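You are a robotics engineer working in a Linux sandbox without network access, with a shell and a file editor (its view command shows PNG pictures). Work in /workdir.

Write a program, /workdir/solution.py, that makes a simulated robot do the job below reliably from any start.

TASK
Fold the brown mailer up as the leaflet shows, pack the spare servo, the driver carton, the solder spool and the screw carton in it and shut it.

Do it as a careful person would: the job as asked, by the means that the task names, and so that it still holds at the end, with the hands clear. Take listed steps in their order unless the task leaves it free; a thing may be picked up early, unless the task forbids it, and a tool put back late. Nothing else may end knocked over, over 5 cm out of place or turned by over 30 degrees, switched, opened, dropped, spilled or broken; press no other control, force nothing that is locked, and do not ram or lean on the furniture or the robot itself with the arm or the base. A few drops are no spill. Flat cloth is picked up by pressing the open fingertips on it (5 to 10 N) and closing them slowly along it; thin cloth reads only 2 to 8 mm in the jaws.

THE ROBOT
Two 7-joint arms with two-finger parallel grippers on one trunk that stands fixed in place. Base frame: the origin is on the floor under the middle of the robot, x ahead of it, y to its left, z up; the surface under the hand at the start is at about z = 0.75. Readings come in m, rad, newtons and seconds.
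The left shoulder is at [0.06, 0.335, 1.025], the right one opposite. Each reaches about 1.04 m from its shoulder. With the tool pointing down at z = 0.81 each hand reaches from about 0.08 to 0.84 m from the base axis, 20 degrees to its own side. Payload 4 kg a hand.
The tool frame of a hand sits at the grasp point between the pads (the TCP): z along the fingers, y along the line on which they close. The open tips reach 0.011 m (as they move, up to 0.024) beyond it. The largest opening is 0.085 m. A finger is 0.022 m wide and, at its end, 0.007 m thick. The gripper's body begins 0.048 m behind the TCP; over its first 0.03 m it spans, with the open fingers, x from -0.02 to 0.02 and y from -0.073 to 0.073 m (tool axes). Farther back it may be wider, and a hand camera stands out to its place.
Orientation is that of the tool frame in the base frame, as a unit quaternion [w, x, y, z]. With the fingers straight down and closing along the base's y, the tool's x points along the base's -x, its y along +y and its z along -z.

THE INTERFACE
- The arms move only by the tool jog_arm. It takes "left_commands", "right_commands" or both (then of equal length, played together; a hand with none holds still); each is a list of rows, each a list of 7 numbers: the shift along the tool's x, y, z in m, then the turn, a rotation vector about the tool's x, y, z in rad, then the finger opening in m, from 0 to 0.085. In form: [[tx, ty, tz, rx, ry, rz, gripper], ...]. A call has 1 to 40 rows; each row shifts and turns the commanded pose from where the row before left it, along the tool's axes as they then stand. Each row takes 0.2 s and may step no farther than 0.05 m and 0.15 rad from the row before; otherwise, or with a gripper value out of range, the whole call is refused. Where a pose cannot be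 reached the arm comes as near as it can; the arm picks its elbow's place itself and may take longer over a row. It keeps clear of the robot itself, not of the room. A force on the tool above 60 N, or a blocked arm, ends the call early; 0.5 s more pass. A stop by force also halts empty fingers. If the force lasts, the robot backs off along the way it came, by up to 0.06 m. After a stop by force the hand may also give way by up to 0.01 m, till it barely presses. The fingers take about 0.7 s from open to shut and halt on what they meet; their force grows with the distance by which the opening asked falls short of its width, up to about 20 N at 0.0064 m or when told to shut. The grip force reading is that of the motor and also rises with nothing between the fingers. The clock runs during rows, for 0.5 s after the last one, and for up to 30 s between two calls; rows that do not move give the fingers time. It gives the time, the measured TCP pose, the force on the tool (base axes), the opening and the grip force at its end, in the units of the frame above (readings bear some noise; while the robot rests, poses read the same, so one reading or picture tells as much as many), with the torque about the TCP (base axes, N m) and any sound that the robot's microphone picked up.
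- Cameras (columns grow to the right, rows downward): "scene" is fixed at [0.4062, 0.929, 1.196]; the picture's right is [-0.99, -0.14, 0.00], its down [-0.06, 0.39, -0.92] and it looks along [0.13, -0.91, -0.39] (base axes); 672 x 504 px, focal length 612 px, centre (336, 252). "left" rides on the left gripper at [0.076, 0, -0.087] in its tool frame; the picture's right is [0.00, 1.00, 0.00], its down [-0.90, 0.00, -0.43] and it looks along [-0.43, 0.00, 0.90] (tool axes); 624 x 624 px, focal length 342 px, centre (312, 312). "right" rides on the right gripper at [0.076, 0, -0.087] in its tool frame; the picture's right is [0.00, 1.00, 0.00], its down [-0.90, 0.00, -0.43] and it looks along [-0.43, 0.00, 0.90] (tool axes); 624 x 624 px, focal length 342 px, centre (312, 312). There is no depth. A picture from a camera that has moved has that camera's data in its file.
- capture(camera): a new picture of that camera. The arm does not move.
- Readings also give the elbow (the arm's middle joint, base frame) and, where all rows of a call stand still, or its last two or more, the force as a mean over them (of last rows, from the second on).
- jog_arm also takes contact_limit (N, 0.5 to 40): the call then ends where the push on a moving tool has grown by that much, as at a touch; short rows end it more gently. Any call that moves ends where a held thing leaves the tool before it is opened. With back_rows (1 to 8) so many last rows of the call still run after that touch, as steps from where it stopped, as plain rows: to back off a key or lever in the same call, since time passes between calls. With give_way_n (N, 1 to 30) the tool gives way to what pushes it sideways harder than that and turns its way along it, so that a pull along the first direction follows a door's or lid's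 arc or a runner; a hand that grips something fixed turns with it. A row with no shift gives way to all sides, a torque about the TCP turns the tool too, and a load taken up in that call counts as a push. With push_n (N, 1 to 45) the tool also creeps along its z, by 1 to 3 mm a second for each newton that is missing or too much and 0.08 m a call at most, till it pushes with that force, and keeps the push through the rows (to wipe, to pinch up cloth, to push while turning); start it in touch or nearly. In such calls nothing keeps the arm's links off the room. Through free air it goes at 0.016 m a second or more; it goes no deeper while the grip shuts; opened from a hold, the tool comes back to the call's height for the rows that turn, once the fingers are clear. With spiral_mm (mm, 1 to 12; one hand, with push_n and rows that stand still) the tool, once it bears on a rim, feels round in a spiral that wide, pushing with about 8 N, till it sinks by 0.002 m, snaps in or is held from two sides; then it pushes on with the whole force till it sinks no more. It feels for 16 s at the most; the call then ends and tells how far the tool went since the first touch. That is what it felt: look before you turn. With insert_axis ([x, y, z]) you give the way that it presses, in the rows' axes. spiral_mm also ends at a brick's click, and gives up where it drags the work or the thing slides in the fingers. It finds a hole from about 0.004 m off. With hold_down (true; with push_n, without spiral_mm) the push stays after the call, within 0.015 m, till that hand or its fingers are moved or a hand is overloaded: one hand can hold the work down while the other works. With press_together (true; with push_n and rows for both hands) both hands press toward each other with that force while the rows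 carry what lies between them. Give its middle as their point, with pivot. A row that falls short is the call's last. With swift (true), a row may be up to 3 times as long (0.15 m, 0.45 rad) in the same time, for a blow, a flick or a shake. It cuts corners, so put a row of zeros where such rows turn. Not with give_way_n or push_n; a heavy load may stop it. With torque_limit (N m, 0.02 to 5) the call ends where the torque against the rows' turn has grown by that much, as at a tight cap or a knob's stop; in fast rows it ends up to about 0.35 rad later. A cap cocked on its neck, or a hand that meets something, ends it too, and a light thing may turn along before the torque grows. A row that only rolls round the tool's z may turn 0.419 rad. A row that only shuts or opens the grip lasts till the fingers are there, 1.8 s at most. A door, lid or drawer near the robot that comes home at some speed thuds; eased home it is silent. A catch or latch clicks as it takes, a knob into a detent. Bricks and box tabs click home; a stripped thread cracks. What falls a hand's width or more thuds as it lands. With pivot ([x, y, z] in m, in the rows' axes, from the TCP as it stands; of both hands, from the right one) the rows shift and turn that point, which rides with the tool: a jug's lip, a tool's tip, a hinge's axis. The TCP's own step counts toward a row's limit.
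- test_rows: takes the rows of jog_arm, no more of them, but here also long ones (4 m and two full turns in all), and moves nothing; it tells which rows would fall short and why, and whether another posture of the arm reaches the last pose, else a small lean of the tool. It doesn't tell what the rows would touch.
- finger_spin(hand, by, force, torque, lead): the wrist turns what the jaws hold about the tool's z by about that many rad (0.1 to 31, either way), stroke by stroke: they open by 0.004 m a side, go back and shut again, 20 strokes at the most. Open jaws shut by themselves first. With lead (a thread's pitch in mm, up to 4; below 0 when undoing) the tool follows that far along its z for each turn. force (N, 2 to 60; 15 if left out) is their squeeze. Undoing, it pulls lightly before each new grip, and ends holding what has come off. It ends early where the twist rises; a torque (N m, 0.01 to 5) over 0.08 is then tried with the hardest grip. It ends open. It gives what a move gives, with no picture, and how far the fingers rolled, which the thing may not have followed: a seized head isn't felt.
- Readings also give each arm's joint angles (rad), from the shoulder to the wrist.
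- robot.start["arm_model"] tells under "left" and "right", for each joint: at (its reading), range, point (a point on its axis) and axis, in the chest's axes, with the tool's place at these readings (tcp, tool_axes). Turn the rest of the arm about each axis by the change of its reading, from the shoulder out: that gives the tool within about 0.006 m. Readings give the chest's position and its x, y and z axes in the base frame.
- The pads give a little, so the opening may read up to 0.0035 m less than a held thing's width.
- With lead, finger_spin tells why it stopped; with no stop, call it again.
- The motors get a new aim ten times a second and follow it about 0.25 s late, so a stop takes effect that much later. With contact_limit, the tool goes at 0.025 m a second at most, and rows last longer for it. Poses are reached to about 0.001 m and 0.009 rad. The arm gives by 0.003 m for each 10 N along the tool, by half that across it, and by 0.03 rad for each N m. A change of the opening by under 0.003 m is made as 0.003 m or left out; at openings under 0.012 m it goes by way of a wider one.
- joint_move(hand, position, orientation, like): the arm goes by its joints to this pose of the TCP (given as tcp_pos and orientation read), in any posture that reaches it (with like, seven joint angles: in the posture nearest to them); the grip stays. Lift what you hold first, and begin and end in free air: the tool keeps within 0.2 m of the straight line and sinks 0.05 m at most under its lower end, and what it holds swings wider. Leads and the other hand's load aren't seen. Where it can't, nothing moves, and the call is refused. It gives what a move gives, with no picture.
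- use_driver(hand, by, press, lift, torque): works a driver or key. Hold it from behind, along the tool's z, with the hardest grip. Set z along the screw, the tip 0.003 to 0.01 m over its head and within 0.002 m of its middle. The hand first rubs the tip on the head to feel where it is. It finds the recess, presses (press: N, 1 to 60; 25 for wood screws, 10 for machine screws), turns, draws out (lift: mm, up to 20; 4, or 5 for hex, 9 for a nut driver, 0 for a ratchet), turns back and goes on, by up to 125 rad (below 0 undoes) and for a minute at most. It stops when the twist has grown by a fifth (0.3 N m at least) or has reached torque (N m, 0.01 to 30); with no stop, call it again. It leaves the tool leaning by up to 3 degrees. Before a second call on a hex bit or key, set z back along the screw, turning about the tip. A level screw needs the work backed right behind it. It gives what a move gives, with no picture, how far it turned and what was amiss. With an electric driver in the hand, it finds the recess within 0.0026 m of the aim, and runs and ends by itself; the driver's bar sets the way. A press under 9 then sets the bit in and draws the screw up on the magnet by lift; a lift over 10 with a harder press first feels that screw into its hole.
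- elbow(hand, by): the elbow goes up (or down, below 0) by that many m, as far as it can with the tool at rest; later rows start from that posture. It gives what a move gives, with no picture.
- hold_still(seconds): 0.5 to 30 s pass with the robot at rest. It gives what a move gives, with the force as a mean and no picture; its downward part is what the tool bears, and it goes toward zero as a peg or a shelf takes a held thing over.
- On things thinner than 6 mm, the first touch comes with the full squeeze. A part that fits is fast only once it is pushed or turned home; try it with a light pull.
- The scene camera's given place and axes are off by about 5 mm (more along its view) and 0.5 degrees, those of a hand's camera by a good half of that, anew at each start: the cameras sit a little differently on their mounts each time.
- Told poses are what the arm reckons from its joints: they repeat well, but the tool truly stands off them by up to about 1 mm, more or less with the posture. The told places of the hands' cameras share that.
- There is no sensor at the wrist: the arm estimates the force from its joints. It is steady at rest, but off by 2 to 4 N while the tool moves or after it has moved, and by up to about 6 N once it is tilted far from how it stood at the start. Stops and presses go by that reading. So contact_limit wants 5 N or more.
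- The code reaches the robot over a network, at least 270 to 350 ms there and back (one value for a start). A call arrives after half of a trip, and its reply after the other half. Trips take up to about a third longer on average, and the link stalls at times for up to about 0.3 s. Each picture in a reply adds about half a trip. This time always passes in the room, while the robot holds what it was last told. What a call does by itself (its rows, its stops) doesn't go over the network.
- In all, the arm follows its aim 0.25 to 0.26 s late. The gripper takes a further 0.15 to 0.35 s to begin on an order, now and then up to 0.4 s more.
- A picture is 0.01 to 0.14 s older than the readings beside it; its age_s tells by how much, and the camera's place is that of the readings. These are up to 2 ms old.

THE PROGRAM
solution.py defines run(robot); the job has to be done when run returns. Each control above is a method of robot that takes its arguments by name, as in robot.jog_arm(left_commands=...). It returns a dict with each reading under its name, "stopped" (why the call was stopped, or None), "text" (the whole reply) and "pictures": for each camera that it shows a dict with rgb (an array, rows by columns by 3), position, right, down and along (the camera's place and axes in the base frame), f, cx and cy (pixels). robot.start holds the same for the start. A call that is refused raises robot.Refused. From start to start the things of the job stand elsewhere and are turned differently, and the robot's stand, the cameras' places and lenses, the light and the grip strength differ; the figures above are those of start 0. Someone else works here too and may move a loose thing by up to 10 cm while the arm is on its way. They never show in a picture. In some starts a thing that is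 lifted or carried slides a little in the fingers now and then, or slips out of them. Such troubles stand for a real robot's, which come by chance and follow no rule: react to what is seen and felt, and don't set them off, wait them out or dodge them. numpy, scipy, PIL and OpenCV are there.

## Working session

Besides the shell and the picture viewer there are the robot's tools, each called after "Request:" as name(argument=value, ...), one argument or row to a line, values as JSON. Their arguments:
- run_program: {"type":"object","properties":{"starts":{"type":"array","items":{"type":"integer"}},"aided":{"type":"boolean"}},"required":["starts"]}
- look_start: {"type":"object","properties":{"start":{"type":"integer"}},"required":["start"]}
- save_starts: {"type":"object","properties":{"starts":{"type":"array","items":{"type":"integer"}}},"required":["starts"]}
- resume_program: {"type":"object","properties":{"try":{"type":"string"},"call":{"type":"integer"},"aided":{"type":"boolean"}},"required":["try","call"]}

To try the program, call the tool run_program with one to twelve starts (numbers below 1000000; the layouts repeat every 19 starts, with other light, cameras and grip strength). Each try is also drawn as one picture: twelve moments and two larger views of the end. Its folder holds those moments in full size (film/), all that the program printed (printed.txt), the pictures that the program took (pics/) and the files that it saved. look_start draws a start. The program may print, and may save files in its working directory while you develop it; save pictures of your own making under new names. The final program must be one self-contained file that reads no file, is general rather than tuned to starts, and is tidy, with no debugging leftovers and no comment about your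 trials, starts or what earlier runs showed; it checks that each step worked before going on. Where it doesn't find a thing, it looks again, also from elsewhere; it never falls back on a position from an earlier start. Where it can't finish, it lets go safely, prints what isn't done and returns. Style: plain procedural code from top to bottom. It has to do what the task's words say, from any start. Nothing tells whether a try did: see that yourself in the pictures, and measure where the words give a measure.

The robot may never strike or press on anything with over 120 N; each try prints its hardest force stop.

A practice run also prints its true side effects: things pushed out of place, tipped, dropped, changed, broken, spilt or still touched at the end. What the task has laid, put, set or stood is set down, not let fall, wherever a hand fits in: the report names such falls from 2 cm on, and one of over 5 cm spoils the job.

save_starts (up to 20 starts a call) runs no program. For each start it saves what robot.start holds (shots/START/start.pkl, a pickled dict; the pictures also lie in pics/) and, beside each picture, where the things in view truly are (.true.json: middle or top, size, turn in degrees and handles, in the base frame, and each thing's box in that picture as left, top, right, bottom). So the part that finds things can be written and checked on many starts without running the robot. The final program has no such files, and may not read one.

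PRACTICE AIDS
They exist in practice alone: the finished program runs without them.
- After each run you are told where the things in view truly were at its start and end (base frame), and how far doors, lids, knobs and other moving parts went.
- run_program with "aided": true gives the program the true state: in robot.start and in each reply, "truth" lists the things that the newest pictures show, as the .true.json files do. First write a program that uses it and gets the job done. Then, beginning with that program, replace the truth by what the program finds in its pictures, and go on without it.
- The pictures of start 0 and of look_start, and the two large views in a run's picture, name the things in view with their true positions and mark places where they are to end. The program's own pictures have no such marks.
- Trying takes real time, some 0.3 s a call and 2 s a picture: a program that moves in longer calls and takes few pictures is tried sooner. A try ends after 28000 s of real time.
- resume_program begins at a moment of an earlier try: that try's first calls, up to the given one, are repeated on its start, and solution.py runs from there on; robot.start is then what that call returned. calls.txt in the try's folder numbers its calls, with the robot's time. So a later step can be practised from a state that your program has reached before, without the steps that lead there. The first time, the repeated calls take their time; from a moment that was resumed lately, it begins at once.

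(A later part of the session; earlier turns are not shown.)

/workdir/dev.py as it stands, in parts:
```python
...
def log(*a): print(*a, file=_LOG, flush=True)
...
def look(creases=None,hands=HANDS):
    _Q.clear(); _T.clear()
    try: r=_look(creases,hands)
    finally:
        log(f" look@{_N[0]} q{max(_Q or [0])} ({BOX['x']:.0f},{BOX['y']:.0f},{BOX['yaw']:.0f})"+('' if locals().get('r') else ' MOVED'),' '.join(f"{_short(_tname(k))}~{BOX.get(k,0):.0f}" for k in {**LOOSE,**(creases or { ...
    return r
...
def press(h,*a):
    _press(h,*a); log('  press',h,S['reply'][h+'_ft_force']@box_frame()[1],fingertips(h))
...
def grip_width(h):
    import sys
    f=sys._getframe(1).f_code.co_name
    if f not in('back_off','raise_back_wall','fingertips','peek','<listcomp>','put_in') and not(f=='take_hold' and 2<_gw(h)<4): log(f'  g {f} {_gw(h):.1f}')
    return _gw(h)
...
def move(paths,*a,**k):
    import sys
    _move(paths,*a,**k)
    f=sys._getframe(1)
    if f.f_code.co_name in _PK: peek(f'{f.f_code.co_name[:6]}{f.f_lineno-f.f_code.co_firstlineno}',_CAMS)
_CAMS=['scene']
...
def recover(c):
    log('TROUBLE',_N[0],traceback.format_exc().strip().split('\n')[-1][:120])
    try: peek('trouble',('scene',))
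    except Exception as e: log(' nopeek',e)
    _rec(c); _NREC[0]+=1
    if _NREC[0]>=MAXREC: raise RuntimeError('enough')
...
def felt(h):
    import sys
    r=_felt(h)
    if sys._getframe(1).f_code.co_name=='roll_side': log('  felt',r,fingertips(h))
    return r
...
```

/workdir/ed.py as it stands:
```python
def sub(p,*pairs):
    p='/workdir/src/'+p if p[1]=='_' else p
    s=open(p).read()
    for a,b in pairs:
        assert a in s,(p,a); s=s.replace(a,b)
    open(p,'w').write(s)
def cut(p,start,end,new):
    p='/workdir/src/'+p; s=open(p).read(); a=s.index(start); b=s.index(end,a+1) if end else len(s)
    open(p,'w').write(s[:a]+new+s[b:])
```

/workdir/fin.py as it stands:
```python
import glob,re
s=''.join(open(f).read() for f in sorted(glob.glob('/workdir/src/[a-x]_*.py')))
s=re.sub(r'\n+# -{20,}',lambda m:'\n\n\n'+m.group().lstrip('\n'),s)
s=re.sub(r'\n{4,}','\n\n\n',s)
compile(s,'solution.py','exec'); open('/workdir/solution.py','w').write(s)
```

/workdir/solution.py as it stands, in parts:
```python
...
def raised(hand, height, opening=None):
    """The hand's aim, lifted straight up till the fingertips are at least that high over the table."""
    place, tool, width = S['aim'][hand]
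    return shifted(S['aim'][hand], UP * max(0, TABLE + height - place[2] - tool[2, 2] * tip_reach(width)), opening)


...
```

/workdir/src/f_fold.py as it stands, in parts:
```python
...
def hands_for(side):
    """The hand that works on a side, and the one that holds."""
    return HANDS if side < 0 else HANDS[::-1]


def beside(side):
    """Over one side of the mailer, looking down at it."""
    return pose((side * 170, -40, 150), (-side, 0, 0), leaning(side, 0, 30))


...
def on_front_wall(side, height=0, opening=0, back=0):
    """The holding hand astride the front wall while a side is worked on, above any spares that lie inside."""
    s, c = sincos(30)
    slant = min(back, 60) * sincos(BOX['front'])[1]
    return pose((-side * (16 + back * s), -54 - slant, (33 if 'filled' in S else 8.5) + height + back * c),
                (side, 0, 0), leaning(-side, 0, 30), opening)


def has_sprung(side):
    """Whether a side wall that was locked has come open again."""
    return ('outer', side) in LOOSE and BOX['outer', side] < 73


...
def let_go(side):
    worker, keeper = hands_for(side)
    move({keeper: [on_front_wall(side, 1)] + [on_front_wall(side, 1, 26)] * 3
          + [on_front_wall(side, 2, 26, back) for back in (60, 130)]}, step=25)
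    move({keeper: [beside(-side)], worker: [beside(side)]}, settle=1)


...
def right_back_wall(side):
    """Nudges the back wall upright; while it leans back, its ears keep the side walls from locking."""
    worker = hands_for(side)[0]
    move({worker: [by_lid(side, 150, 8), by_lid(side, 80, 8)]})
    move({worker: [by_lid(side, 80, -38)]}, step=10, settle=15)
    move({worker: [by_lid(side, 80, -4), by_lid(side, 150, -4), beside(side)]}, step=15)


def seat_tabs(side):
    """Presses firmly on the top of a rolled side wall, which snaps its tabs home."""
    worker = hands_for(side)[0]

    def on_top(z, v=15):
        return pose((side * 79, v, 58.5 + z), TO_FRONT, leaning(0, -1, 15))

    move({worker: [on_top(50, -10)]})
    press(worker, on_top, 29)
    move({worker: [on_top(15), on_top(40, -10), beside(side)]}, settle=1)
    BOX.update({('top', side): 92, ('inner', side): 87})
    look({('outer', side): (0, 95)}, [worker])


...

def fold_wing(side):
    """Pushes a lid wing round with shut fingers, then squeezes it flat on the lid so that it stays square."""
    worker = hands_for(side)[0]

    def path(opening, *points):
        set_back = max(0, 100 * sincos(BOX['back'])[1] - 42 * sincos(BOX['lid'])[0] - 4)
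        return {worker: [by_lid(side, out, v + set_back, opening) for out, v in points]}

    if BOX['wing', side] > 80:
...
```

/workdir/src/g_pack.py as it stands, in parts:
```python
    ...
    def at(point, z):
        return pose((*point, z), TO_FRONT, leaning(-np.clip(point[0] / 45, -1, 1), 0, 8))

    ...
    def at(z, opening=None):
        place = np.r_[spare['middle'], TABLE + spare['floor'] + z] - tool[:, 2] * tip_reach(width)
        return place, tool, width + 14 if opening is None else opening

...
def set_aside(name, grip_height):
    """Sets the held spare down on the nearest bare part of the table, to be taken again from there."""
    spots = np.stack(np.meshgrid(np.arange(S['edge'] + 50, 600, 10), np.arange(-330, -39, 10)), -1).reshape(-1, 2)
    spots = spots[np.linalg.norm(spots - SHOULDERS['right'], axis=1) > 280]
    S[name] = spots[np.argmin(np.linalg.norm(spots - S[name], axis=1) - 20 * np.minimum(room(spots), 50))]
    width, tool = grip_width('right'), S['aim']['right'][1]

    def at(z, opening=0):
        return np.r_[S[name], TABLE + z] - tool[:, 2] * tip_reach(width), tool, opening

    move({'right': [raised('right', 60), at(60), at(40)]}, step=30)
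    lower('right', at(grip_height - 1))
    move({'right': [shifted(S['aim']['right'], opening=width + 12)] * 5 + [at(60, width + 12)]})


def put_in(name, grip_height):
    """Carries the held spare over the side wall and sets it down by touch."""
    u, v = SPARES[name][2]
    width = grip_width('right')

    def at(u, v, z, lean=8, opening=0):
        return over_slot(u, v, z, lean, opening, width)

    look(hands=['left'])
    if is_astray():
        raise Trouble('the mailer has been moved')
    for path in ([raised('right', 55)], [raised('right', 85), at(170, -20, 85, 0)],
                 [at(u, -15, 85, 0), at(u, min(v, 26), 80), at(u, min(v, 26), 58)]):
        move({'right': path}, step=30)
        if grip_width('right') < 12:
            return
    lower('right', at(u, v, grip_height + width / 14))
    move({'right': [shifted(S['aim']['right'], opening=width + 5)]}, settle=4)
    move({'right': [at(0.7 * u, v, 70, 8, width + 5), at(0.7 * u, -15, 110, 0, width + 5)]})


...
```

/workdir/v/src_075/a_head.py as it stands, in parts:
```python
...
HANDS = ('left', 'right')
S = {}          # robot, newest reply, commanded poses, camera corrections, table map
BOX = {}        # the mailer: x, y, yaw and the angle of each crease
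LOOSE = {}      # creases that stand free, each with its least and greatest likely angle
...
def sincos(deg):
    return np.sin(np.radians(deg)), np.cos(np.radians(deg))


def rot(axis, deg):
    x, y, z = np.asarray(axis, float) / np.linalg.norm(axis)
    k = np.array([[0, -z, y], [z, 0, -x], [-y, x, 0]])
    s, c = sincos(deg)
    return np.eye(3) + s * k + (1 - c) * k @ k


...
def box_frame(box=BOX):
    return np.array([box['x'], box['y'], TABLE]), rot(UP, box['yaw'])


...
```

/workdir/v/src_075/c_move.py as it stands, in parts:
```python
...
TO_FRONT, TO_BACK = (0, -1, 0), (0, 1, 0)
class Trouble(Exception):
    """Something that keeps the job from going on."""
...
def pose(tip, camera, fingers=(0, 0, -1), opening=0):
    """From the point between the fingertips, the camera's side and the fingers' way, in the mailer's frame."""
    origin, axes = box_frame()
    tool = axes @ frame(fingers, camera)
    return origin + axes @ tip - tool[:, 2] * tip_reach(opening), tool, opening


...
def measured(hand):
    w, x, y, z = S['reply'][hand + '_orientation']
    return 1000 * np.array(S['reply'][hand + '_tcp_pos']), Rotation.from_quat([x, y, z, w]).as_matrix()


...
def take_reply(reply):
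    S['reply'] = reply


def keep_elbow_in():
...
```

Request:
resume_program(
  try="077_start49",
  call=217,
  aided=true,
)

```text
start 49: the program ran to its end; ended at 571 s after 24 calls; force stops 0; side effects: spares box front is still touched; picture: runs/080_start49/film.png
truly, at the start (base frame, m): brown mailer middle [0.367, 0.148, 0.751], turned -123.0 degrees; spare servo middle [0.514, -0.151, 0.766], turned -90.0 degrees; brown mailer inside top [0.37, 0.145, 0.753], turned -123.0 degrees; driver carton middle [0.514, -0.235, 0.764], turned -90.0 degrees; solder spool middle [0.424, -0.151, 0.765], turned -90.0 degrees; screw carton middle [0.424, -0.235, 0.764], turned -90.0 degrees; brown mailer left lid wing middle [0.556, 0.135, 0.751], turned to 0.0 degrees (shut 90.0, open 0.0); brown mailer lid middle [0.505, 0.057, 0.751], turned to -0.0 degrees (shut 90.0, open 0.0); brown mailer left back ear middle [0.492, 0.19, 0.751], turned to 0.0 degrees (shut 90.0, open 0.0); brown mailer back wall middle [0.437, 0.102, 0.751], turned to -0.0 degrees (shut 90.0, open 0.0); brown mailer tuck flap middle [0.57, 0.015, 0.751], turned to -0.0 degrees (shut 90.0, open 0.0); brown mailer right lid wing middle [0.454, -0.021, 0.751], turned to 0.0 degrees (shut 90.0, open 0.0); brown mailer left outer wall middle [0.429, 0.242, 0.751], turned to -0.0 degrees (shut 90.0, open 0.0); brown mailer left wall top middle [0.446, 0.269, 0.751], turned to 0.0 degrees (shut 90.0, open 0.0); picking board middle [0.469, -0.193, 0.753], turned -90.0 degrees; brown mailer right back ear middle [0.379, 0.016, 0.751], turned to 0.0 degrees (shut 90.0, open 0.0)
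truly, at the end (base frame, m): brown mailer middle [0.377, 0.319, 0.752], turned -90.0 degrees; spare servo middle [0.514, -0.151, 0.766], turned -90.0 degrees; brown mailer inside top [0.381, 0.319, 0.753], turned -90.0 degrees; brown mailer front wall middle [0.323, 0.319, 0.78], turned to 90.1 degrees (shut 90.0, open 0.0); brown mailer left front ear middle [0.347, 0.399, 0.779], turned to 89.5 degrees (shut 90.0, open 0.0); brown mailer left inner wall middle [0.377, 0.395, 0.781], turned to 86.5 degrees (shut 90.0, open 0.0); brown mailer left outer wall middle [0.377, 0.402, 0.781], turned to 89.5 degrees (shut 90.0, open 0.0); brown mailer left wall top middle [0.377, 0.399, 0.809], turned to 92.8 degrees (shut 90.0, open 0.0); brown mailer left back ear middle [0.408, 0.399, 0.78], turned to 89.5 degrees (shut 90.0, open 0.0); brown mailer right front ear middle [0.347, 0.239, 0.779], turned to 89.5 degrees (shut 90.0, open 0.0); brown mailer back wall middle [0.432, 0.319, 0.781], turned to 89.6 degrees (shut 90.0, open 0.0); brown mailer right inner wall middle [0.378, 0.242, 0.781], turned to 87.7 degrees (shut 90.0, open 0.0); brown mailer right outer wall middle [0.378, 0.235, 0.781], turned to 89.5 degrees (shut 90.0, open 0.0); brown mailer right wall top middle [0.378, 0.239, 0.81], turned to 91.6 degrees (shut 90.0, open 0.0); brown mailer right back ear middle [0.408, 0.239, 0.78], turned to 89.5 degrees (shut 90.0, open 0.0); brown mailer lid middle [0.431, 0.319, 0.862], turned to 0.9 degrees (shut 90.0, open 0.0)
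truly, parts that move: brown mailer left lid wing turns from 90 (shut) to 0 (open) degrees: 0 at the start, 0 to 0 on the way, 0 at the end; brown mailer lid turns from 90 (shut) to 0 (open) degrees: -0 at the start, -0 to 1 on the way, 0.9 at the end; brown mailer left back ear turns from 90 (shut) to 0 (open) degrees: 0 at the start, 0 to 89.5 on the way, 89.5 at the end; brown mailer back wall turns from 90 (shut) to 0 (open) degrees: -0 at the start, -0 to 89.6 on the way, 89.6 at the end; brown mailer tuck flap turns from 90 (shut) to 0 (open) degrees: -0 at the start, -0 to -0 on the way, -0 at the end; brown mailer right lid wing turns from 90 (shut) to 0 (open) degrees: 0 at the start, 0 to 0.2 on the way, 0.2 at the end; brown mailer left outer wall turns from 90 (shut) to 0 (open) degrees: -0 at the start, -0 to 89.5 on the way, 89.5 at the end; brown mailer left wall top turns from 90 (shut) to 0 (open) degrees: 0 at the start, 0 to 92.8 on the way, 92.8 at the end
```

```bash
cd /workdir; cat runs/080_start49/log.txt | cut -c1-300
```

```text
 look@183 q0.94 (376,318,-89) BW~89 LID~2 LOW~88 ROW~89 err 0.8,-2.1,0.8 | BW=90 FW=90 LBE=90 LFE=90 LIW=86 LOW=90 LWT=93 RBE=90 RFE=90 RIW=107 ROW=90 RWT=70
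pinched {'RFE': 90, 'RIW': 109, 'ROW': 90, 'RWT': 72, 'RBE': 90} [-2.1 -0.4 -0.8] [79.9 14.2 14.8] 9.7
d12 {'RFE': 90, 'RIW': 108, 'ROW': 90, 'RWT': 72, 'RBE': 90} [-0.4 -1.1  1.4] [79.8 14.5 14.6] 9.7
d8 {'RFE': 90, 'RIW': 106, 'ROW': 90, 'RWT': 74, 'RBE': 90} [ 0.9 -0.7  7.4] [79.5 15.3 13.1] 9.7
open {'RFE': 90, 'RIW': 103, 'ROW': 90, 'RWT': 76, 'RBE': 90} [-1.   0.2  0.1] [80.  14.7 11.8] 19.6
   !!198 heard: click, click
  press right [ 1.6 -1.2 26.1] [77.8 15.8 63.1]
29 {'RFE': 90, 'RIW': 88, 'ROW': 90, 'RWT': 92, 'RBE': 90} [ 1.6 -1.2 26.1] [77.8 15.8 63.1] 0.0
end {'RFE': 90, 'RIW': 88, 'ROW': 90, 'RWT': 92, 'RBE': 90} [-1.4  1.   0.4] [169.8 -39.1 150.1] 0.0
```

```bash
cd /workdir && cat > e.py <<'E'
from ed import *
sub('c_move.py',("""    S['reply'] = reply
""","""    S['reply'] = reply
    S['click'] = S.get('click') or 'click' in reply['text']
"""))
cut('f_fold.py','def seat_tabs(side):','def fold_wing(side):','''def at_side_wall(side, out, z, lean, opening, across, along, v, nod):
    """Puts a point of the hand, given from between the fingertips, at (out, z), clear of a wing that is folded."""
    (s, c), (ns, nc) = sincos(lean), sincos(nod)
    v -= 15 * (BOX['wing', side] > 30)
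    return pose((side * (out + across * c - along * s), v, z - across * s - along * c),
                TO_FRONT, (-side * s * nc, ns, -c * nc), opening)


def astride(side, out, z, opening, lean=0, v=15, nod=15):
    """One finger on each face of a side wall, the tip of the outer one at (out, z)."""
    return at_side_wall(side, out, z, lean, opening, -opening / 2, 0, v, nod)


def sweep_up(side):
    """Gets a finger under a side wall that lies flat and sweeps it past upright."""
    worker, keeper = hands_for(side)

    def under(out, z, opening=0):
        return at_side_wall(side, out, z, 40, opening, opening / 2 + 13, 6, -8, 0)

    def sweeping(angle):
        (s, c), radius = sincos(angle), np.interp(angle, (40, 70), (99, 92))
        return under(83 + radius * c, 1.5 + radius * s, np.interp(angle, (70, 80, 90), (0, 15, 36)))

    def tipped(angle):
        """The holding hand, tipping the mailer about its far edge so that a finger fits under this side."""
        origin, axes = box_frame()
        place, tool, _ = on_front_wall(side)
        edge, turn = origin + axes @ (-side * 83, 0, 0), rot(axes @ (0, -side, 0), angle)
        return edge + turn @ (place - edge), turn @ tool, 0

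    move({worker: [under(215, 90)], keeper: [on_front_wall(side, -3), tipped(0)]})
    move({worker: [under(222, z) for z in (60, 40, 21)], keeper: [tipped(a) for a in (3, 6, 8)]}, step=20, settle=1)
    free = felt(worker)
    move({worker: [under(189, 21)]}, step=15, settle=1)
    if side * (felt(worker) - free)[0] > 7:
        raise Trouble('the finger did not get under a side wall')
    move({keeper: [tipped(a) for a in (5, 2, 0)] + [on_front_wall(side, -4), on_front_wall(side, -7)]})
    move({worker: [sweeping(a) for a in range(20, 111, 10)]}, step=10)


def push_up(side):
    """Stands a side wall up again that has been rolled over and has sprung half open."""
    worker = hands_for(side)[0]
    move({worker: [astride(side, out, z, 70, 38, -4, 3) for out, z in ((170, 80), (150, 16))]})
    move({worker: [astride(side, 85 + 44 * c, 44 * s, 70 - 24 * s ** 4, 38, -4, 3)
                   for s, c in map(sincos, range(20, 91, 10))]}, step=10)


def pinch_layers(side):
    """Squeezes the inner wall to the ears and drags its tabs down into their slots. Tells whether it lay flat."""
    worker = hands_for(side)[0]
    move({worker: [astride(side, *point) for point in ((85, 13, 26), (85, 14, 18), (83, 15, 8), (79.5, 16, 0))]},
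         step=2, settle=8)
    flat = grip_width(worker) < 11.5
    if flat:
        move({worker: [astride(side, 79.5, 6, 0)]}, step=2, settle=1)
    move({worker: [astride(side, 89, 12, 20)]}, step=5, settle=4)
    move({worker: [astride(side, 90, 50, 22, 0, 5), astride(side, 90, 95, 22, 0, -10)]}, step=20)
    return flat


def seat_tabs(side):
    """Presses firmly on the top of a rolled side wall till its tabs click home."""
    worker = hands_for(side)[0]

    def on_top(z, v=15):
        return at_side_wall(side, 79, 58.5 + z, 0, 0, 0, 0, v, 15)

    for tries_left in (2, 1, 0):
        move({worker: [on_top(50, -10)]})
        press(worker, on_top, 29)
        move({worker: [on_top(15), on_top(40, -10)]})
        if S['click'] or not tries_left:
            break
        move({worker: [astride(side, 95, 95, 34, 0, -10)] * 3 + [astride(side, 95, 60, 34, 0, 5), astride(side, 95, 13, 34)]},
             step=12)
        pinch_layers(side)
    move({worker: [beside(side)]}, settle=1)
    BOX.update({('top', side): 92, ('inner', side): 87})
    look({('outer', side): (0, 95)}, [worker])


def roll_side(side):
    """Stands a side wall up, rolls its inner wall over the ears and locks its tabs in their slots."""
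    worker = hands_for(side)[0]
    if ('outer', side) in LOOSE and BOX['outer', side] > 80:
        return seat_tabs(side)
    for _ in range(3):
        if ('outer', -side) not in LOOSE:
            right_back_wall(side)
        (push_up if BOX['top', side] > 0 and BOX['outer', side] > 20 else sweep_up)(side)
        S['click'] = False
        move({worker: [astride(side, *point) for point in ((85, 48, 36, 38, -4, 3), (85, 40, 40, 20, 6, 10), (85, 25, 46))]},
             step=5)
        move({worker: [astride(side, 85, 13, 38)]}, step=4, settle=2)
        flat = pinch_layers(side)
        move({worker: [beside(side)]}, settle=1)
        BOX.update({('outer', side): 90, ('top', side): 80, ('inner', side): 100})
        look({('outer', side): (0, 95)}, [worker])
        if flat and BOX['outer', side] > 80:
            LOOSE['outer', side] = (42, 90)
            return seat_tabs(side)
    raise Trouble('a side wall does not lock in its slots')


''')
E
python3 e.py; cat ed.py; grep -n "^def fold_wing" src/f_fold.py; sed -i "s/if sys._getframe(1).f_code.co_name=='roll_side'/if sys._getframe(1).f_code.co_name=='sweep_up'/" dev.py
cat > x.py <<'E'
def exp():
    S['aim']={h:(*measured(h),0) for h in HANDS}
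    BOX.update({'x':376,'y':318,'yaw':-89.3,'front':90,('outer',1):89,('top',1):92,('inner',1):87})
    S['aim']['left']=on_front_wall(1,-7)
    LOOSE['outer',1]=(42,90)
    look(hands=['right']); side=1; worker='right'
    fold_wing(1)
    if not has_sprung(1):
        log('not sprung'); return
    del LOOSE['outer',1]
    _PK.extend(['push_up','roll_side','pinch_layers']); _CAMS[:]=['left']
    roll_side(1); let_go(1); look()
    recover({})
E
python3 mkx.py 077_start49 7
```

```text
def sub(p,*pairs):
    p='/workdir/src/'+p if p[1]=='_' else p
    s=open(p).read()
    for a,b in pairs:
        assert a in s,(p,a); s=s.replace(a,b)
    open(p,'w').write(s)
def cut(p,start,end,new):
    p='/workdir/src/'+p; s=open(p).read(); a=s.index(start); b=s.index(end,a+1) if end else len(s)
    open(p,'w').write(s[:a]+new+s[b:])
376:def fold_wing(side):
```

Request:
resume_program(
  try="077_start49",
  call=217,
  aided=true,
)

```text
start 49: the program ran to its end; ended at 678 s after 77 calls; force stops 0; side effects: none; picture: runs/081_start49/film.png
truly, at the start (base frame, m): brown mailer middle [0.367, 0.148, 0.751], turned -123.0 degrees; spare servo middle [0.514, -0.151, 0.766], turned -90.0 degrees; brown mailer inside top [0.37, 0.145, 0.753], turned -123.0 degrees; driver carton middle [0.514, -0.235, 0.764], turned -90.0 degrees; solder spool middle [0.424, -0.151, 0.765], turned -90.0 degrees; screw carton middle [0.424, -0.235, 0.764], turned -90.0 degrees; brown mailer left lid wing middle [0.556, 0.135, 0.751], turned to 0.0 degrees (shut 90.0, open 0.0); brown mailer lid middle [0.505, 0.057, 0.751], turned to -0.0 degrees (shut 90.0, open 0.0); brown mailer left back ear middle [0.492, 0.19, 0.751], turned to 0.0 degrees (shut 90.0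, open 0.0); brown mailer back wall middle [0.437, 0.102, 0.751], turned to -0.0 degrees (shut 90.0, open 0.0); brown mailer tuck flap middle [0.57, 0.015, 0.751], turned to -0.0 degrees (shut 90.0, open 0.0); brown mailer right lid wing middle [0.454, -0.021, 0.751], turned to 0.0 degrees (shut 90.0, open 0.0); brown mailer left outer wall middle [0.429, 0.242, 0.751], turned to -0.0 degrees (shut 90.0, open 0.0); brown mailer left wall top middle [0.446, 0.269, 0.751], turned to 0.0 degrees (shut 90.0, open 0.0); picking board middle [0.469, -0.193, 0.753], turned -90.0 degrees; brown mailer right back ear middle [0.379, 0.016, 0.751], turned to 0.0 degrees (shut 90.0, open 0.0)
truly, at the end (base frame, m): brown mailer middle [0.378, 0.32, 0.751], turned -90.0 degrees; brown mailer inside top [0.382, 0.32, 0.753], turned -90.0 degrees; brown mailer left lid wing middle [0.433, 0.413, 0.863], turned to 1.1 degrees (shut 90.0, open 0.0); brown mailer right lid wing middle [0.412, 0.247, 0.863], turned to 89.1 degrees (shut 90.0, open 0.0); brown mailer left wall top middle [0.379, 0.4, 0.809], turned to 92.6 degrees (shut 90.0, open 0.0); brown mailer right wall top middle [0.378, 0.239, 0.81], turned to 85.3 degrees (shut 90.0, open 0.0); brown mailer right front ear middle [0.348, 0.24, 0.779], turned to 89.5 degrees (shut 90.0, open 0.0); brown mailer left front ear middle [0.348, 0.4, 0.779], turned to 89.5 degrees (shut 90.0, open 0.0); brown mailer left outer wall middle [0.379, 0.403, 0.781], turned to 89.5 degrees (shut 90.0, open 0.0); brown mailer right outer wall middle [0.378, 0.236, 0.781], turned to 89.5 degrees (shut 90.0, open 0.0); brown mailer right inner wall middle [0.378, 0.243, 0.782], turned to 93.9 degrees (shut 90.0, open 0.0); brown mailer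 left inner wall middle [0.379, 0.396, 0.781], turned to 86.7 degrees (shut 90.0, open 0.0); brown mailer left back ear middle [0.409, 0.4, 0.779], turned to 89.5 degrees (shut 90.0, open 0.0); brown mailer tuck flap middle [0.431, 0.32, 0.939], turned to 5.1 degrees (shut 90.0, open 0.0); brown mailer lid middle [0.433, 0.32, 0.862], turned to 0.7 degrees (shut 90.0, open 0.0); brown mailer front wall middle [0.324, 0.32, 0.78], turned to 89.9 degrees (shut 90.0, open 0.0)
truly, parts that move: brown mailer left lid wing turns from 90 (shut) to 0 (open) degrees: 0 at the start, 0 to 1.1 on the way, 1.1 at the end; brown mailer lid turns from 90 (shut) to 0 (open) degrees: -0 at the start, -2.1 to 1 on the way, 0.7 at the end; brown mailer left back ear turns from 90 (shut) to 0 (open) degrees: 0 at the start, 0 to 89.5 on the way, 89.5 at the end; brown mailer back wall turns from 90 (shut) to 0 (open) degrees: -0 at the start, -0 to 89.5 on the way, 89.3 at the end; brown mailer tuck flap turns from 90 (shut) to 0 (open) degrees: -0 at the start, -0 to 5.3 on the way, 5.1 at the end; brown mailer right lid wing turns from 90 (shut) to 0 (open) degrees: 0 at the start, 0 to 172 on the way, 89.1 at the end; brown mailer left outer wall turns from 90 (shut) to 0 (open) degrees: -0 at the start, -0 to 89.5 on the way, 89.5 at the end; brown mailer left wall top turns from 90 (shut) to 0 (open) degrees: 0 at the start, 0 to 92.8 on the way, 92.6 at the end
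```

```bash
cd /workdir; cat runs/081_start49/log.txt | cut -c1-220
```

```text
 look@183 q0.92 (376,318,-89) BW~89 LID~3 LOW~88 ROW~89 err 0.7,-1.9,0.6 | BW=90 FW=90 LBE=90 LFE=90 LIW=86 LOW=90 LWT=93 RBE=90 RFE=90 RIW=107 ROW=90 RWT=70
 look@188 q0.86 (377,321,-90) BW~88 LID~-1 LOW~88 ROW~48 RLW~74 err -2.3,-0.2,0.2 | RBE=86 RFE=88 RIW=64 ROW=52 RWT=55
  g fold_wing 7.6
 look@194 q0.84 (377,321,-90) BW~87 LID~-1 LOW~88 ROW~49 RLW~95 err -1.6,-1.4,0.3 | BW=88 LID=-2
 peek push_u3 err -1.6,-1.4,0.3 | RLW=98 l:[-13.2 -53.    8.8] F[-0.8  0.6 25.5] g2.8 r:[123.8 -18.3  38.6] F[-1.6  0.7  0.6] g70.0
 peek push_u4 err -1.6,-1.4,0.3 | RBE=89 ROW=87 l:[-13.2 -53.    8.8] F[-1.6  0.3 26.9] g2.8 r:[ 69.  -18.6  59.5] F[1.5 0.4 1.4] g47.6
 peek roll_s10 err -1.6,-1.4,0.3 | RFE=90 RIW=71 RLW=113 ROW=90 RWT=64 l:[-13.3 -52.9   8.8] F[-2.1  0.4 26.8] g2.8 r:[64.  -0.9 29.1] F[ 3.7 -3.   4.9] g44.8
 peek roll_s12 err -1.6,-1.4,0.3 | RIW=77 RLW=108 RWT=68 l:[-13.3 -52.8   8.8] F[-1.5  0.7 25.7] g2.8 r:[67.9  0.7 24.9] F[ 5.9 -3.5 18.1] g36.4
 peek pinch_3 err -1.6,-1.4,0.3 | BW=85 RIW=111 RLW=88 l:[-13.4 -52.7   8.7] F[-2.1  0.9 25.6] g2.8 r:[81.5  1.1 24.6] F[ 6.1 -3.2 13.1] g9.2
  g pinch_layers 9.2
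 peek pinch_7 err -1.6,-1.4,0.3 |  l:[-13.5 -52.7   8.7] F[-3.4  1.  26.3] g2.8 r:[81.4  1.2 24.6] F[11.3 -6.1 27.2] g9.2
 peek pinch_8 err -1.6,-1.4,0.3 | RIW=109 RLW=93 RWT=70 l:[-13.5 -52.6   8.7] F[-2.   1.1 25.8] g2.8 r:[76.3 -0.8 22.8] F[ 0.3 -4.3 11.5] g20.4
 peek pinch_9 err -1.6,-1.4,0.3 | BW=87 RLW=89 l:[-13.5 -52.6   8.6] F[-2.1  0.6 26.1] g2.8 r:[ 80.6 -24.7  96.2] F[-1.1  1.7 -1. ] g23.2
 peek roll_s14 err -1.6,-1.4,0.3 | LID=1 l:[-13.4 -52.7   8.6] F[-1.9  0.6 25.8] g2.8 r:[171.9 -39.1 151.4] F[-0.5  2.  -0.1] g0.0
 look@214 q0.95 (377,319,-90) BW~89 LID~-1 LOW~88 ROW~89 err 0.3,-1.5,0.5 | 
  press right [ 2.  -1.2 26.6] [80.9  0.7 64.4]
 peek pinch_3 err 0.3,-1.5,0.5 | BW=84 l:[-15.5 -52.5   8.5] F[-1.4  1.1 25. ] g2.8 r:[79.8  0.5 23.4] F[ 0.3 -2.3 10.5] g9.2
  g pinch_layers 9.2
 peek pinch_7 err 0.3,-1.5,0.5 |  l:[-15.2 -52.4   8.4] F[-2.9  0.7 26. ] g2.8 r:[79.7  0.7 23.4] F[ 5.1 -4.9 22.9] g9.2
 peek pinch_8 err 0.3,-1.5,0.5 | RIW=104 RLW=92 RWT=75 l:[-15.2 -52.4   8.4] F[-1.7  1.1 25.3] g2.8 r:[76.4 -0.4 22.8] F[ 0.3 -3.3 11.4] g20.0
 peek pinch_9 err 0.3,-1.5,0.5 | BW=88 RLW=89 l:[-15.2 -52.4   8.4] F[-1.7  0.7 25.7] g2.8 r:[ 80.5 -23.9  96.4] F[-1.8  0.3 -0.5] g23.2
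   !!235 heard: click, click
  press right [ 0.7 -0.4 26.2] [80.8  1.8 63.4]
 look@242 q0.96 (377,319,-90) BW~91 LID~-1 LOW~88 ROW~89 err 0.0,-0.8,0.4 | RIW=94 RWT=85
 look@246 q0.98 (378,320,-90) BW~90 LID~-0 LOW~89 ROW~89 err 0.0,-0.2,-0.2 | TF=5
TROUBLE 246 NoneType: None
 peek trouble err 0.0,-0.2,-0.2 |  l:[-168.4  -39.1  150. ] F[-2.4 -0.6  0.9] g0.0 r:[172.7 -37.4 151.6] F[-0.3  0.2  0.1] g0.0
 look@257 q0.91 (377,320,-90) BW~90 LID~-0 LOW~89 ROW~89 err 0.1,-0.6,-0.3 | 
```

```bash
cd /workdir && cat > e.py <<'E'
from ed import *
sub('f_fold.py',("v -= 15 * (BOX['wing', side] > 30)","v -= 20 * (BOX['wing', side] > 30)"),
("""        move({worker: [astride(side, 95, 95, 34, 0, -10)] * 3 + [astride(side, 95, 60, 34, 0, 5), astride(side, 95, 13, 34)]},
             step=12)
""","""        move({worker: [astride(side, 95, z, 34, 0, v) for z, v in [(95, -10)] * 3 + [(60, 5), (13, 15)]]}, step=12)
"""),
("""        move({worker: [astride(side, *point) for point in ((85, 48, 36, 38, -4, 3), (85, 40, 40, 20, 6, 10), (85, 25, 46))]},
             step=5)
""","""        move({worker: [astride(side, 85, *rest) for rest in ((48, 36, 38, -4, 3), (40, 40, 20, 6, 10), (25, 46))]}, step=5)
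"""))
sub('g_pack.py',("""    for path in ([raised('right', 55)], [raised('right', 85), at(170, -20, 85, 0)],
                 [at(u, -15, 85, 0), at(u, min(v, 26), 80), at(u, min(v, 26), 58)]):""",
"""    for path in ([raised('right', 52)], [at(160, -15, 52, 0)],
                 [at(150, -15, 85, 0), at(u, -15, 85, 0), at(u, min(v, 26), 80), at(u, min(v, 26), 58)]):"""),
("move({'right': [raised('right', 60), at(60), at(40)]}, step=30)","move({'right': [raised('right', 52), at(52), at(40)]}, step=30)"))
E
python3 e.py; cp steps0.py steps.py; python3 fin.py; awk 'length>125{print FILENAME": "FNR": "length}' solution.py; python3 -m pyflakes solution.py 2>&1 | head; wc -l solution.py; grep -n "def is_packed" -A8 solution.py; cp solution.py v/final_082.py; rm -rf v/src_082; cp -r src v/src_082
```

```text
python3.13: No module named pyflakes
1568 solution.py
1261:def is_packed(name):
1262-    """Whether a spare lies in the mailer. One that lies off its place there is slid to it."""
1263-    if not in_mailer(S['aim']['right'][0][:2]):
1264-        move({'right': [raised('right', 110), over_slot(170, -20, 130)]})
1265-    for slides_left in (2, 1, 0):
1266-        stand_by(lambda: {'left': [watching()], 'right': [raised('right', 110), over_slot(0, 20, 150, opening=85)]})
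1267-        spare = find_spare(take_view('right'), name, (BOX['x'], BOX['y']), 80, 3)
1268-        if spare is None or not in_mailer(spare['middle']):
1269-            return False
```

Request:
run_program(
  starts=[112,113,114,115,116,117,118,122,124,127],
)

```text
start 112: the program ran to its end; ended at 836 s after 372 calls; force stops 0; side effects: none; picture: runs/082_start112/film.png
truly, at the start (base frame, m): brown mailer middle [0.358, 0.183, 0.751], turned -124.0 degrees; spare servo middle [0.447, -0.089, 0.766], turned -5.0 degrees; brown mailer inside top [0.362, 0.181, 0.753], turned -124.0 degrees; driver carton middle [0.531, -0.097, 0.764], turned -5.0 degrees; solder spool middle [0.439, -0.179, 0.765], turned -5.0 degrees; screw carton middle [0.522, -0.186, 0.764], turned -5.0 degrees; picking board middle [0.485, -0.138, 0.753], turned -5.0 degrees; brown mailer left back ear middle [0.484, 0.222, 0.751], turned to 0.0 degrees (shut 90.0, open 0.0); brown mailer left lid wing middle [0.547, 0.167, 0.751], turned to 0.0 degrees (shut 90.0, open 0.0); brown mailer back wall middle [0.427, 0.136, 0.751], turned to -0.0 degrees (shut 90.0, open 0.0); brown mailer left outer wall middle [0.422, 0.276, 0.751], turned to -0.0 degrees (shut 90.0, open 0.0); brown mailer left wall top middle [0.44, 0.303, 0.751], turned to 0.0 degrees (shut 90.0, open 0.0); brown mailer lid middle [0.494, 0.09, 0.751], turned to -0.0 degrees (shut 90.0, open 0.0); brown mailer left inner wall middle [0.458, 0.329, 0.751], turned to 0.0 degrees (shut 90.0, open 0.0); orange t-shirt middle [0.665, -0.414, 0.789], its own corners (two of the hem, then the upper outer ends) [[0.67, -0.333, 0.756], [0.688, -0.409, 0.755], [0.567, -0.43, 0.755], [0.738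, -0.353, 0.757]], the middle of its top edge [0.613, -0.506, 0.756], 17% lying open; shirt tub middle [0.655, -0.405, 0.79], turned -180.0 degrees
truly, at the end (base frame, m): brown mailer right wall top middle [0.379, 0.088, 0.809], turned to 92.8 degrees (shut 90.0, open 0.0); brown mailer left wall top middle [0.375, 0.248, 0.809], turned to 92.2 degrees (shut 90.0, open 0.0); brown mailer right front ear middle [0.348, 0.087, 0.779], turned to 89.5 degrees (shut 90.0, open 0.0); brown mailer right outer wall middle [0.379, 0.085, 0.781], turned to 89.5 degrees (shut 90.0, open 0.0); brown mailer left front ear middle [0.344, 0.248, 0.779], turned to 89.5 degrees (shut 90.0, open 0.0); brown mailer left outer wall middle [0.375, 0.252, 0.781], turned to 89.5 degrees (shut 90.0, open 0.0); brown mailer right inner wall middle [0.379, 0.092, 0.781], turned to 86.5 degrees (shut 90.0, open 0.0); brown mailer right lid wing middle [0.379, 0.099, 0.786], turned to 98.3 degrees (shut 90.0, open 0.0); brown mailer left inner wall middle [0.375, 0.245, 0.781], turned to 87.1 degrees (shut 90.0, open 0.0); brown mailer left lid wing middle [0.376, 0.237, 0.786], turned to 98.1 degrees (shut 90.0, open 0.0); brown mailer lid middle [0.377, 0.168, 0.807], turned to 91.2 degrees (shut 90.0, open 0.0); brown mailer front wall middle [0.322, 0.167, 0.78], turned to 89.1 degrees (shut 90.0, open 0.0); brown mailer tuck flap middle [0.325, 0.167, 0.779], turned to 88.3 degrees (shut 90.0, open 0.0); brown mailer back wall middle [0.43, 0.169, 0.781], turned to 91.3 degrees (shut 90.0, open 0.0); picking board middle [0.485, -0.138, 0.753], turned -5.0 degrees
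truly, parts that move: brown mailer left back ear turns from 90 (shut) to 0 (open) degrees: 0 at the start, -50.5 to 148.4 on the way, 89.5 at the end; brown mailer left lid wing turns from 90 (shut) to 0 (open) degrees: 0 at the start, 0 to 172 on the way, 98.1 at the end; brown mailer back wall turns from 90 (shut) to 0 (open) degrees: -0 at the start, -0.1 to 153.8 on the way, 91.3 at the end; brown mailer left outer wall turns from 90 (shut) to 0 (open) degrees: -0 at the start, -0 to 90.4 on the way, 89.5 at the end; brown mailer left wall top turns from 90 (shut) to 0 (open) degrees: 0 at the start, 0 to 99.3 on the way, 92.2 at the end; brown mailer lid turns from 90 (shut) to 0 (open) degrees: -0 at the start, -40.8 to 91.3 on the way, 91.2 at the end; brown mailer left inner wall turns from 90 (shut) to 0 (open) degrees: 0 at the start, 0 to 107.7 on the way, 87.1 at the end; brown mailer right lid wing turns from 90 (shut) to 0 (open) degrees: 0 at the start, 0 to 172 on the way, 98.3 at the end
The mailer is folded, packed and shut.

start 113: the program ran to its end; ended at 852 s after 378 calls; force stops 0; side effects: none; picture: runs/082_start113/film.png
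truly, at the start (base frame, m): brown mailer middle [0.33, 0.222, 0.751], turned -76.0 degrees; spare servo middle [0.458, -0.118, 0.766], turned -95.0 degrees; brown mailer inside top [0.334, 0.223, 0.753], turned -76.0 degrees; driver carton middle [0.451, -0.202, 0.764], turned -95.0 degrees; solder spool middle [0.369, -0.11, 0.765], turned -95.0 degrees; screw carton middle [0.361, -0.194, 0.764], turned -95.0 degrees; brown mailer lid middle [0.49, 0.261, 0.751], turned to -0.0 degrees (shut 90.0, open 0.0); brown mailer right lid wing middle [0.513, 0.171, 0.751], turned to 0.0 degrees (shut 90.0, open 0.0); brown mailer back wall middle [0.411, 0.242, 0.751], turned to -0.0 degrees (shut 90.0, open 0.0); brown mailer tuck flap middle [0.566, 0.28, 0.751], turned to -0.0 degrees (shut 90.0, open 0.0); brown mailer left lid wing middle [0.469, 0.352, 0.751], turned to 0.0 degrees (shut 90.0, open 0.0); brown mailer right back ear middle [0.434, 0.141, 0.751], turned to 0.0 degrees (shut 90.0, open 0.0); brown mailer left back ear middle [0.385, 0.342, 0.751], turned to 0.0 degrees (shut 90.0, open 0.0); mailer leaflet middle [0.753, 0.199, 0.883], turned -72.0 degrees; brown mailer right outer wall middle [0.357, 0.113, 0.751], turned to -0.0 degrees (shut 90.0, open 0.0); picking board middle [0.41, -0.156, 0.753], turned -95.0 degrees
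truly, at the end (base frame, m): brown mailer right wall top middle [0.383, 0.093, 0.809], turned to 92.4 degrees (shut 90.0, open 0.0); brown mailer left wall top middle [0.377, 0.253, 0.809], turned to 92.4 degrees (shut 90.0, open 0.0); brown mailer right front ear middle [0.352, 0.092, 0.779], turned to 89.5 degrees (shut 90.0, open 0.0); brown mailer right outer wall middle [0.383, 0.09, 0.781], turned to 89.5 degrees (shut 90.0, open 0.0); brown mailer left front ear middle [0.347, 0.252, 0.779], turned to 89.5 degrees (shut 90.0, open 0.0); brown mailer left outer wall middle [0.377, 0.257, 0.781], turned to 89.5 degrees (shut 90.0, open 0.0); brown mailer right inner wall middle [0.383, 0.097, 0.781], turned to 86.9 degrees (shut 90.0, open 0.0); brown mailer right lid wing middle [0.383, 0.104, 0.786], turned to 97.4 degrees (shut 90.0, open 0.0); brown mailer left inner wall middle [0.377, 0.25, 0.781], turned to 86.9 degrees (shut 90.0, open 0.0); brown mailer left lid wing middle [0.378, 0.242, 0.786], turned to 97.4 degrees (shut 90.0, open 0.0); brown mailer lid middle [0.38, 0.173, 0.807], turned to 91.3 degrees (shut 90.0, open 0.0); brown mailer front wall middle [0.326, 0.171, 0.78], turned to 89.2 degrees (shut 90.0, open 0.0); brown mailer tuck flap middle [0.329, 0.171, 0.779], turned to 88.2 degrees (shut 90.0, open 0.0); picking board middle [0.41, -0.156, 0.753], turned -95.0 degrees; brown mailer back wall middle [0.433, 0.175, 0.781], turned to 91.2 degrees (shut 90.0, open 0.0)
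truly, parts that move: brown mailer lid turns from 90 (shut) to 0 (open) degrees: -0 at the start, -41.6 to 91.4 on the way, 91.3 at the end; brown mailer right lid wing turns from 90 (shut) to 0 (open) degrees: 0 at the start, 0 to 172 on the way, 97.4 at the end; brown mailer back wall turns from 90 (shut) to 0 (open) degrees: -0 at the start, -0 to 154.6 on the way, 91.2 at the end; brown mailer tuck flap turns from 90 (shut) to 0 (open) degrees: -0 at the start, -32.3 to 112.5 on the way, 88.2 at the end; brown mailer left lid wing turns from 90 (shut) to 0 (open) degrees: 0 at the start, 0 to 172 on the way, 97.4 at the end; brown mailer right back ear turns from 90 (shut) to 0 (open) degrees: 0 at the start, -53.1 to 139.5 on the way, 89.5 at the end; brown mailer left back ear turns from 90 (shut) to 0 (open) degrees: 0 at the start, -53.1 to 149.1 on the way, 89.5 at the end; brown mailer right outer wall turns from 90 (shut) to 0 (open) degrees: -0 at the start, -0 to 90.5 on the way, 89.5 at the end
The mailer is folded, packed and shut.

start 114: the program ran to its end; ended at 862 s after 384 calls; force stops 0; side effects: none; picture: runs/082_start114/film.png
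truly, at the start (base frame, m): brown mailer middle [0.459, 0.173, 0.751], turned 61.0 degrees; spare servo middle [0.61, -0.079, 0.766], turned -132.0 degrees; brown mailer inside top [0.456, 0.175, 0.753], turned 61.0 degrees; driver carton middle [0.554, -0.142, 0.764], turned -132.0 degrees; solder spool middle [0.542, -0.019, 0.765], turned -132.0 degrees; screw carton middle [0.486, -0.082, 0.764], turned -132.0 degrees; picking board middle [0.548, -0.081, 0.753], turned -132.0 degrees; brown mailer right outer wall middle [0.513, 0.272, 0.751], turned to -0.0 degrees (shut 90.0, open 0.0); brown mailer right wall top middle [0.529, 0.3, 0.751], turned to 0.0 degrees (shut 90.0, open 0.0); brown mailer right back ear middle [0.438, 0.303, 0.751], turned to 0.0 degrees (shut 90.0, open 0.0); brown mailer right inner wall middle [0.544, 0.328, 0.751], turned to 0.0 degrees (shut 90.0, open 0.0); brown mailer right front ear middle [0.581, 0.224, 0.751], turned to -0.0 degrees (shut 90.0, open 0.0); brown mailer back wall middle [0.386, 0.213, 0.751], turned to -0.0 degrees (shut 90.0, open 0.0); brown mailer front wall middle [0.532, 0.133, 0.751], turned to 0.0 degrees (shut 90.0, open 0.0); brown mailer left front ear middle [0.481, 0.043, 0.751], turned to -0.0 degrees (shut 90.0, open 0.0); brown mailer right lid wing middle [0.36, 0.334, 0.751], turned to 0.0 degrees (shut 90.0, open 0.0)
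truly, at the end (base frame, m): brown mailer right wall top middle [0.382, 0.09, 0.809], turned to 93.4 degrees (shut 90.0, open 0.0); brown mailer left wall top middle [0.38, 0.251, 0.809], turned to 92.2 degrees (shut 90.0, open 0.0); brown mailer right outer wall middle [0.382, 0.087, 0.781], turned to 89.5 degrees (shut 90.0, open 0.0); brown mailer left front ear middle [0.35, 0.25, 0.779], turned to 89.5 degrees (shut 90.0, open 0.0); brown mailer left outer wall middle [0.38, 0.254, 0.781], turned to 89.5 degrees (shut 90.0, open 0.0); brown mailer right inner wall middle [0.382, 0.094, 0.781], turned to 85.9 degrees (shut 90.0, open 0.0); brown mailer right lid wing middle [0.383, 0.101, 0.786], turned to 98.1 degrees (shut 90.0, open 0.0); brown mailer left inner wall middle [0.38, 0.247, 0.781], turned to 87.1 degrees (shut 90.0, open 0.0); brown mailer left lid wing middle [0.381, 0.24, 0.786], turned to 97.9 degrees (shut 90.0, open 0.0); brown mailer lid middle [0.382, 0.17, 0.807], turned to 91.4 degrees (shut 90.0, open 0.0); brown mailer front wall middle [0.327, 0.17, 0.78], turned to 89.3 degrees (shut 90.0, open 0.0); brown mailer tuck flap middle [0.33, 0.17, 0.779], turned to 88.1 degrees (shut 90.0, open 0.0); brown mailer back wall middle [0.435, 0.171, 0.781], turned to 91.1 degrees (shut 90.0, open 0.0); picking board middle [0.548, -0.081, 0.753], turned -132.0 degrees
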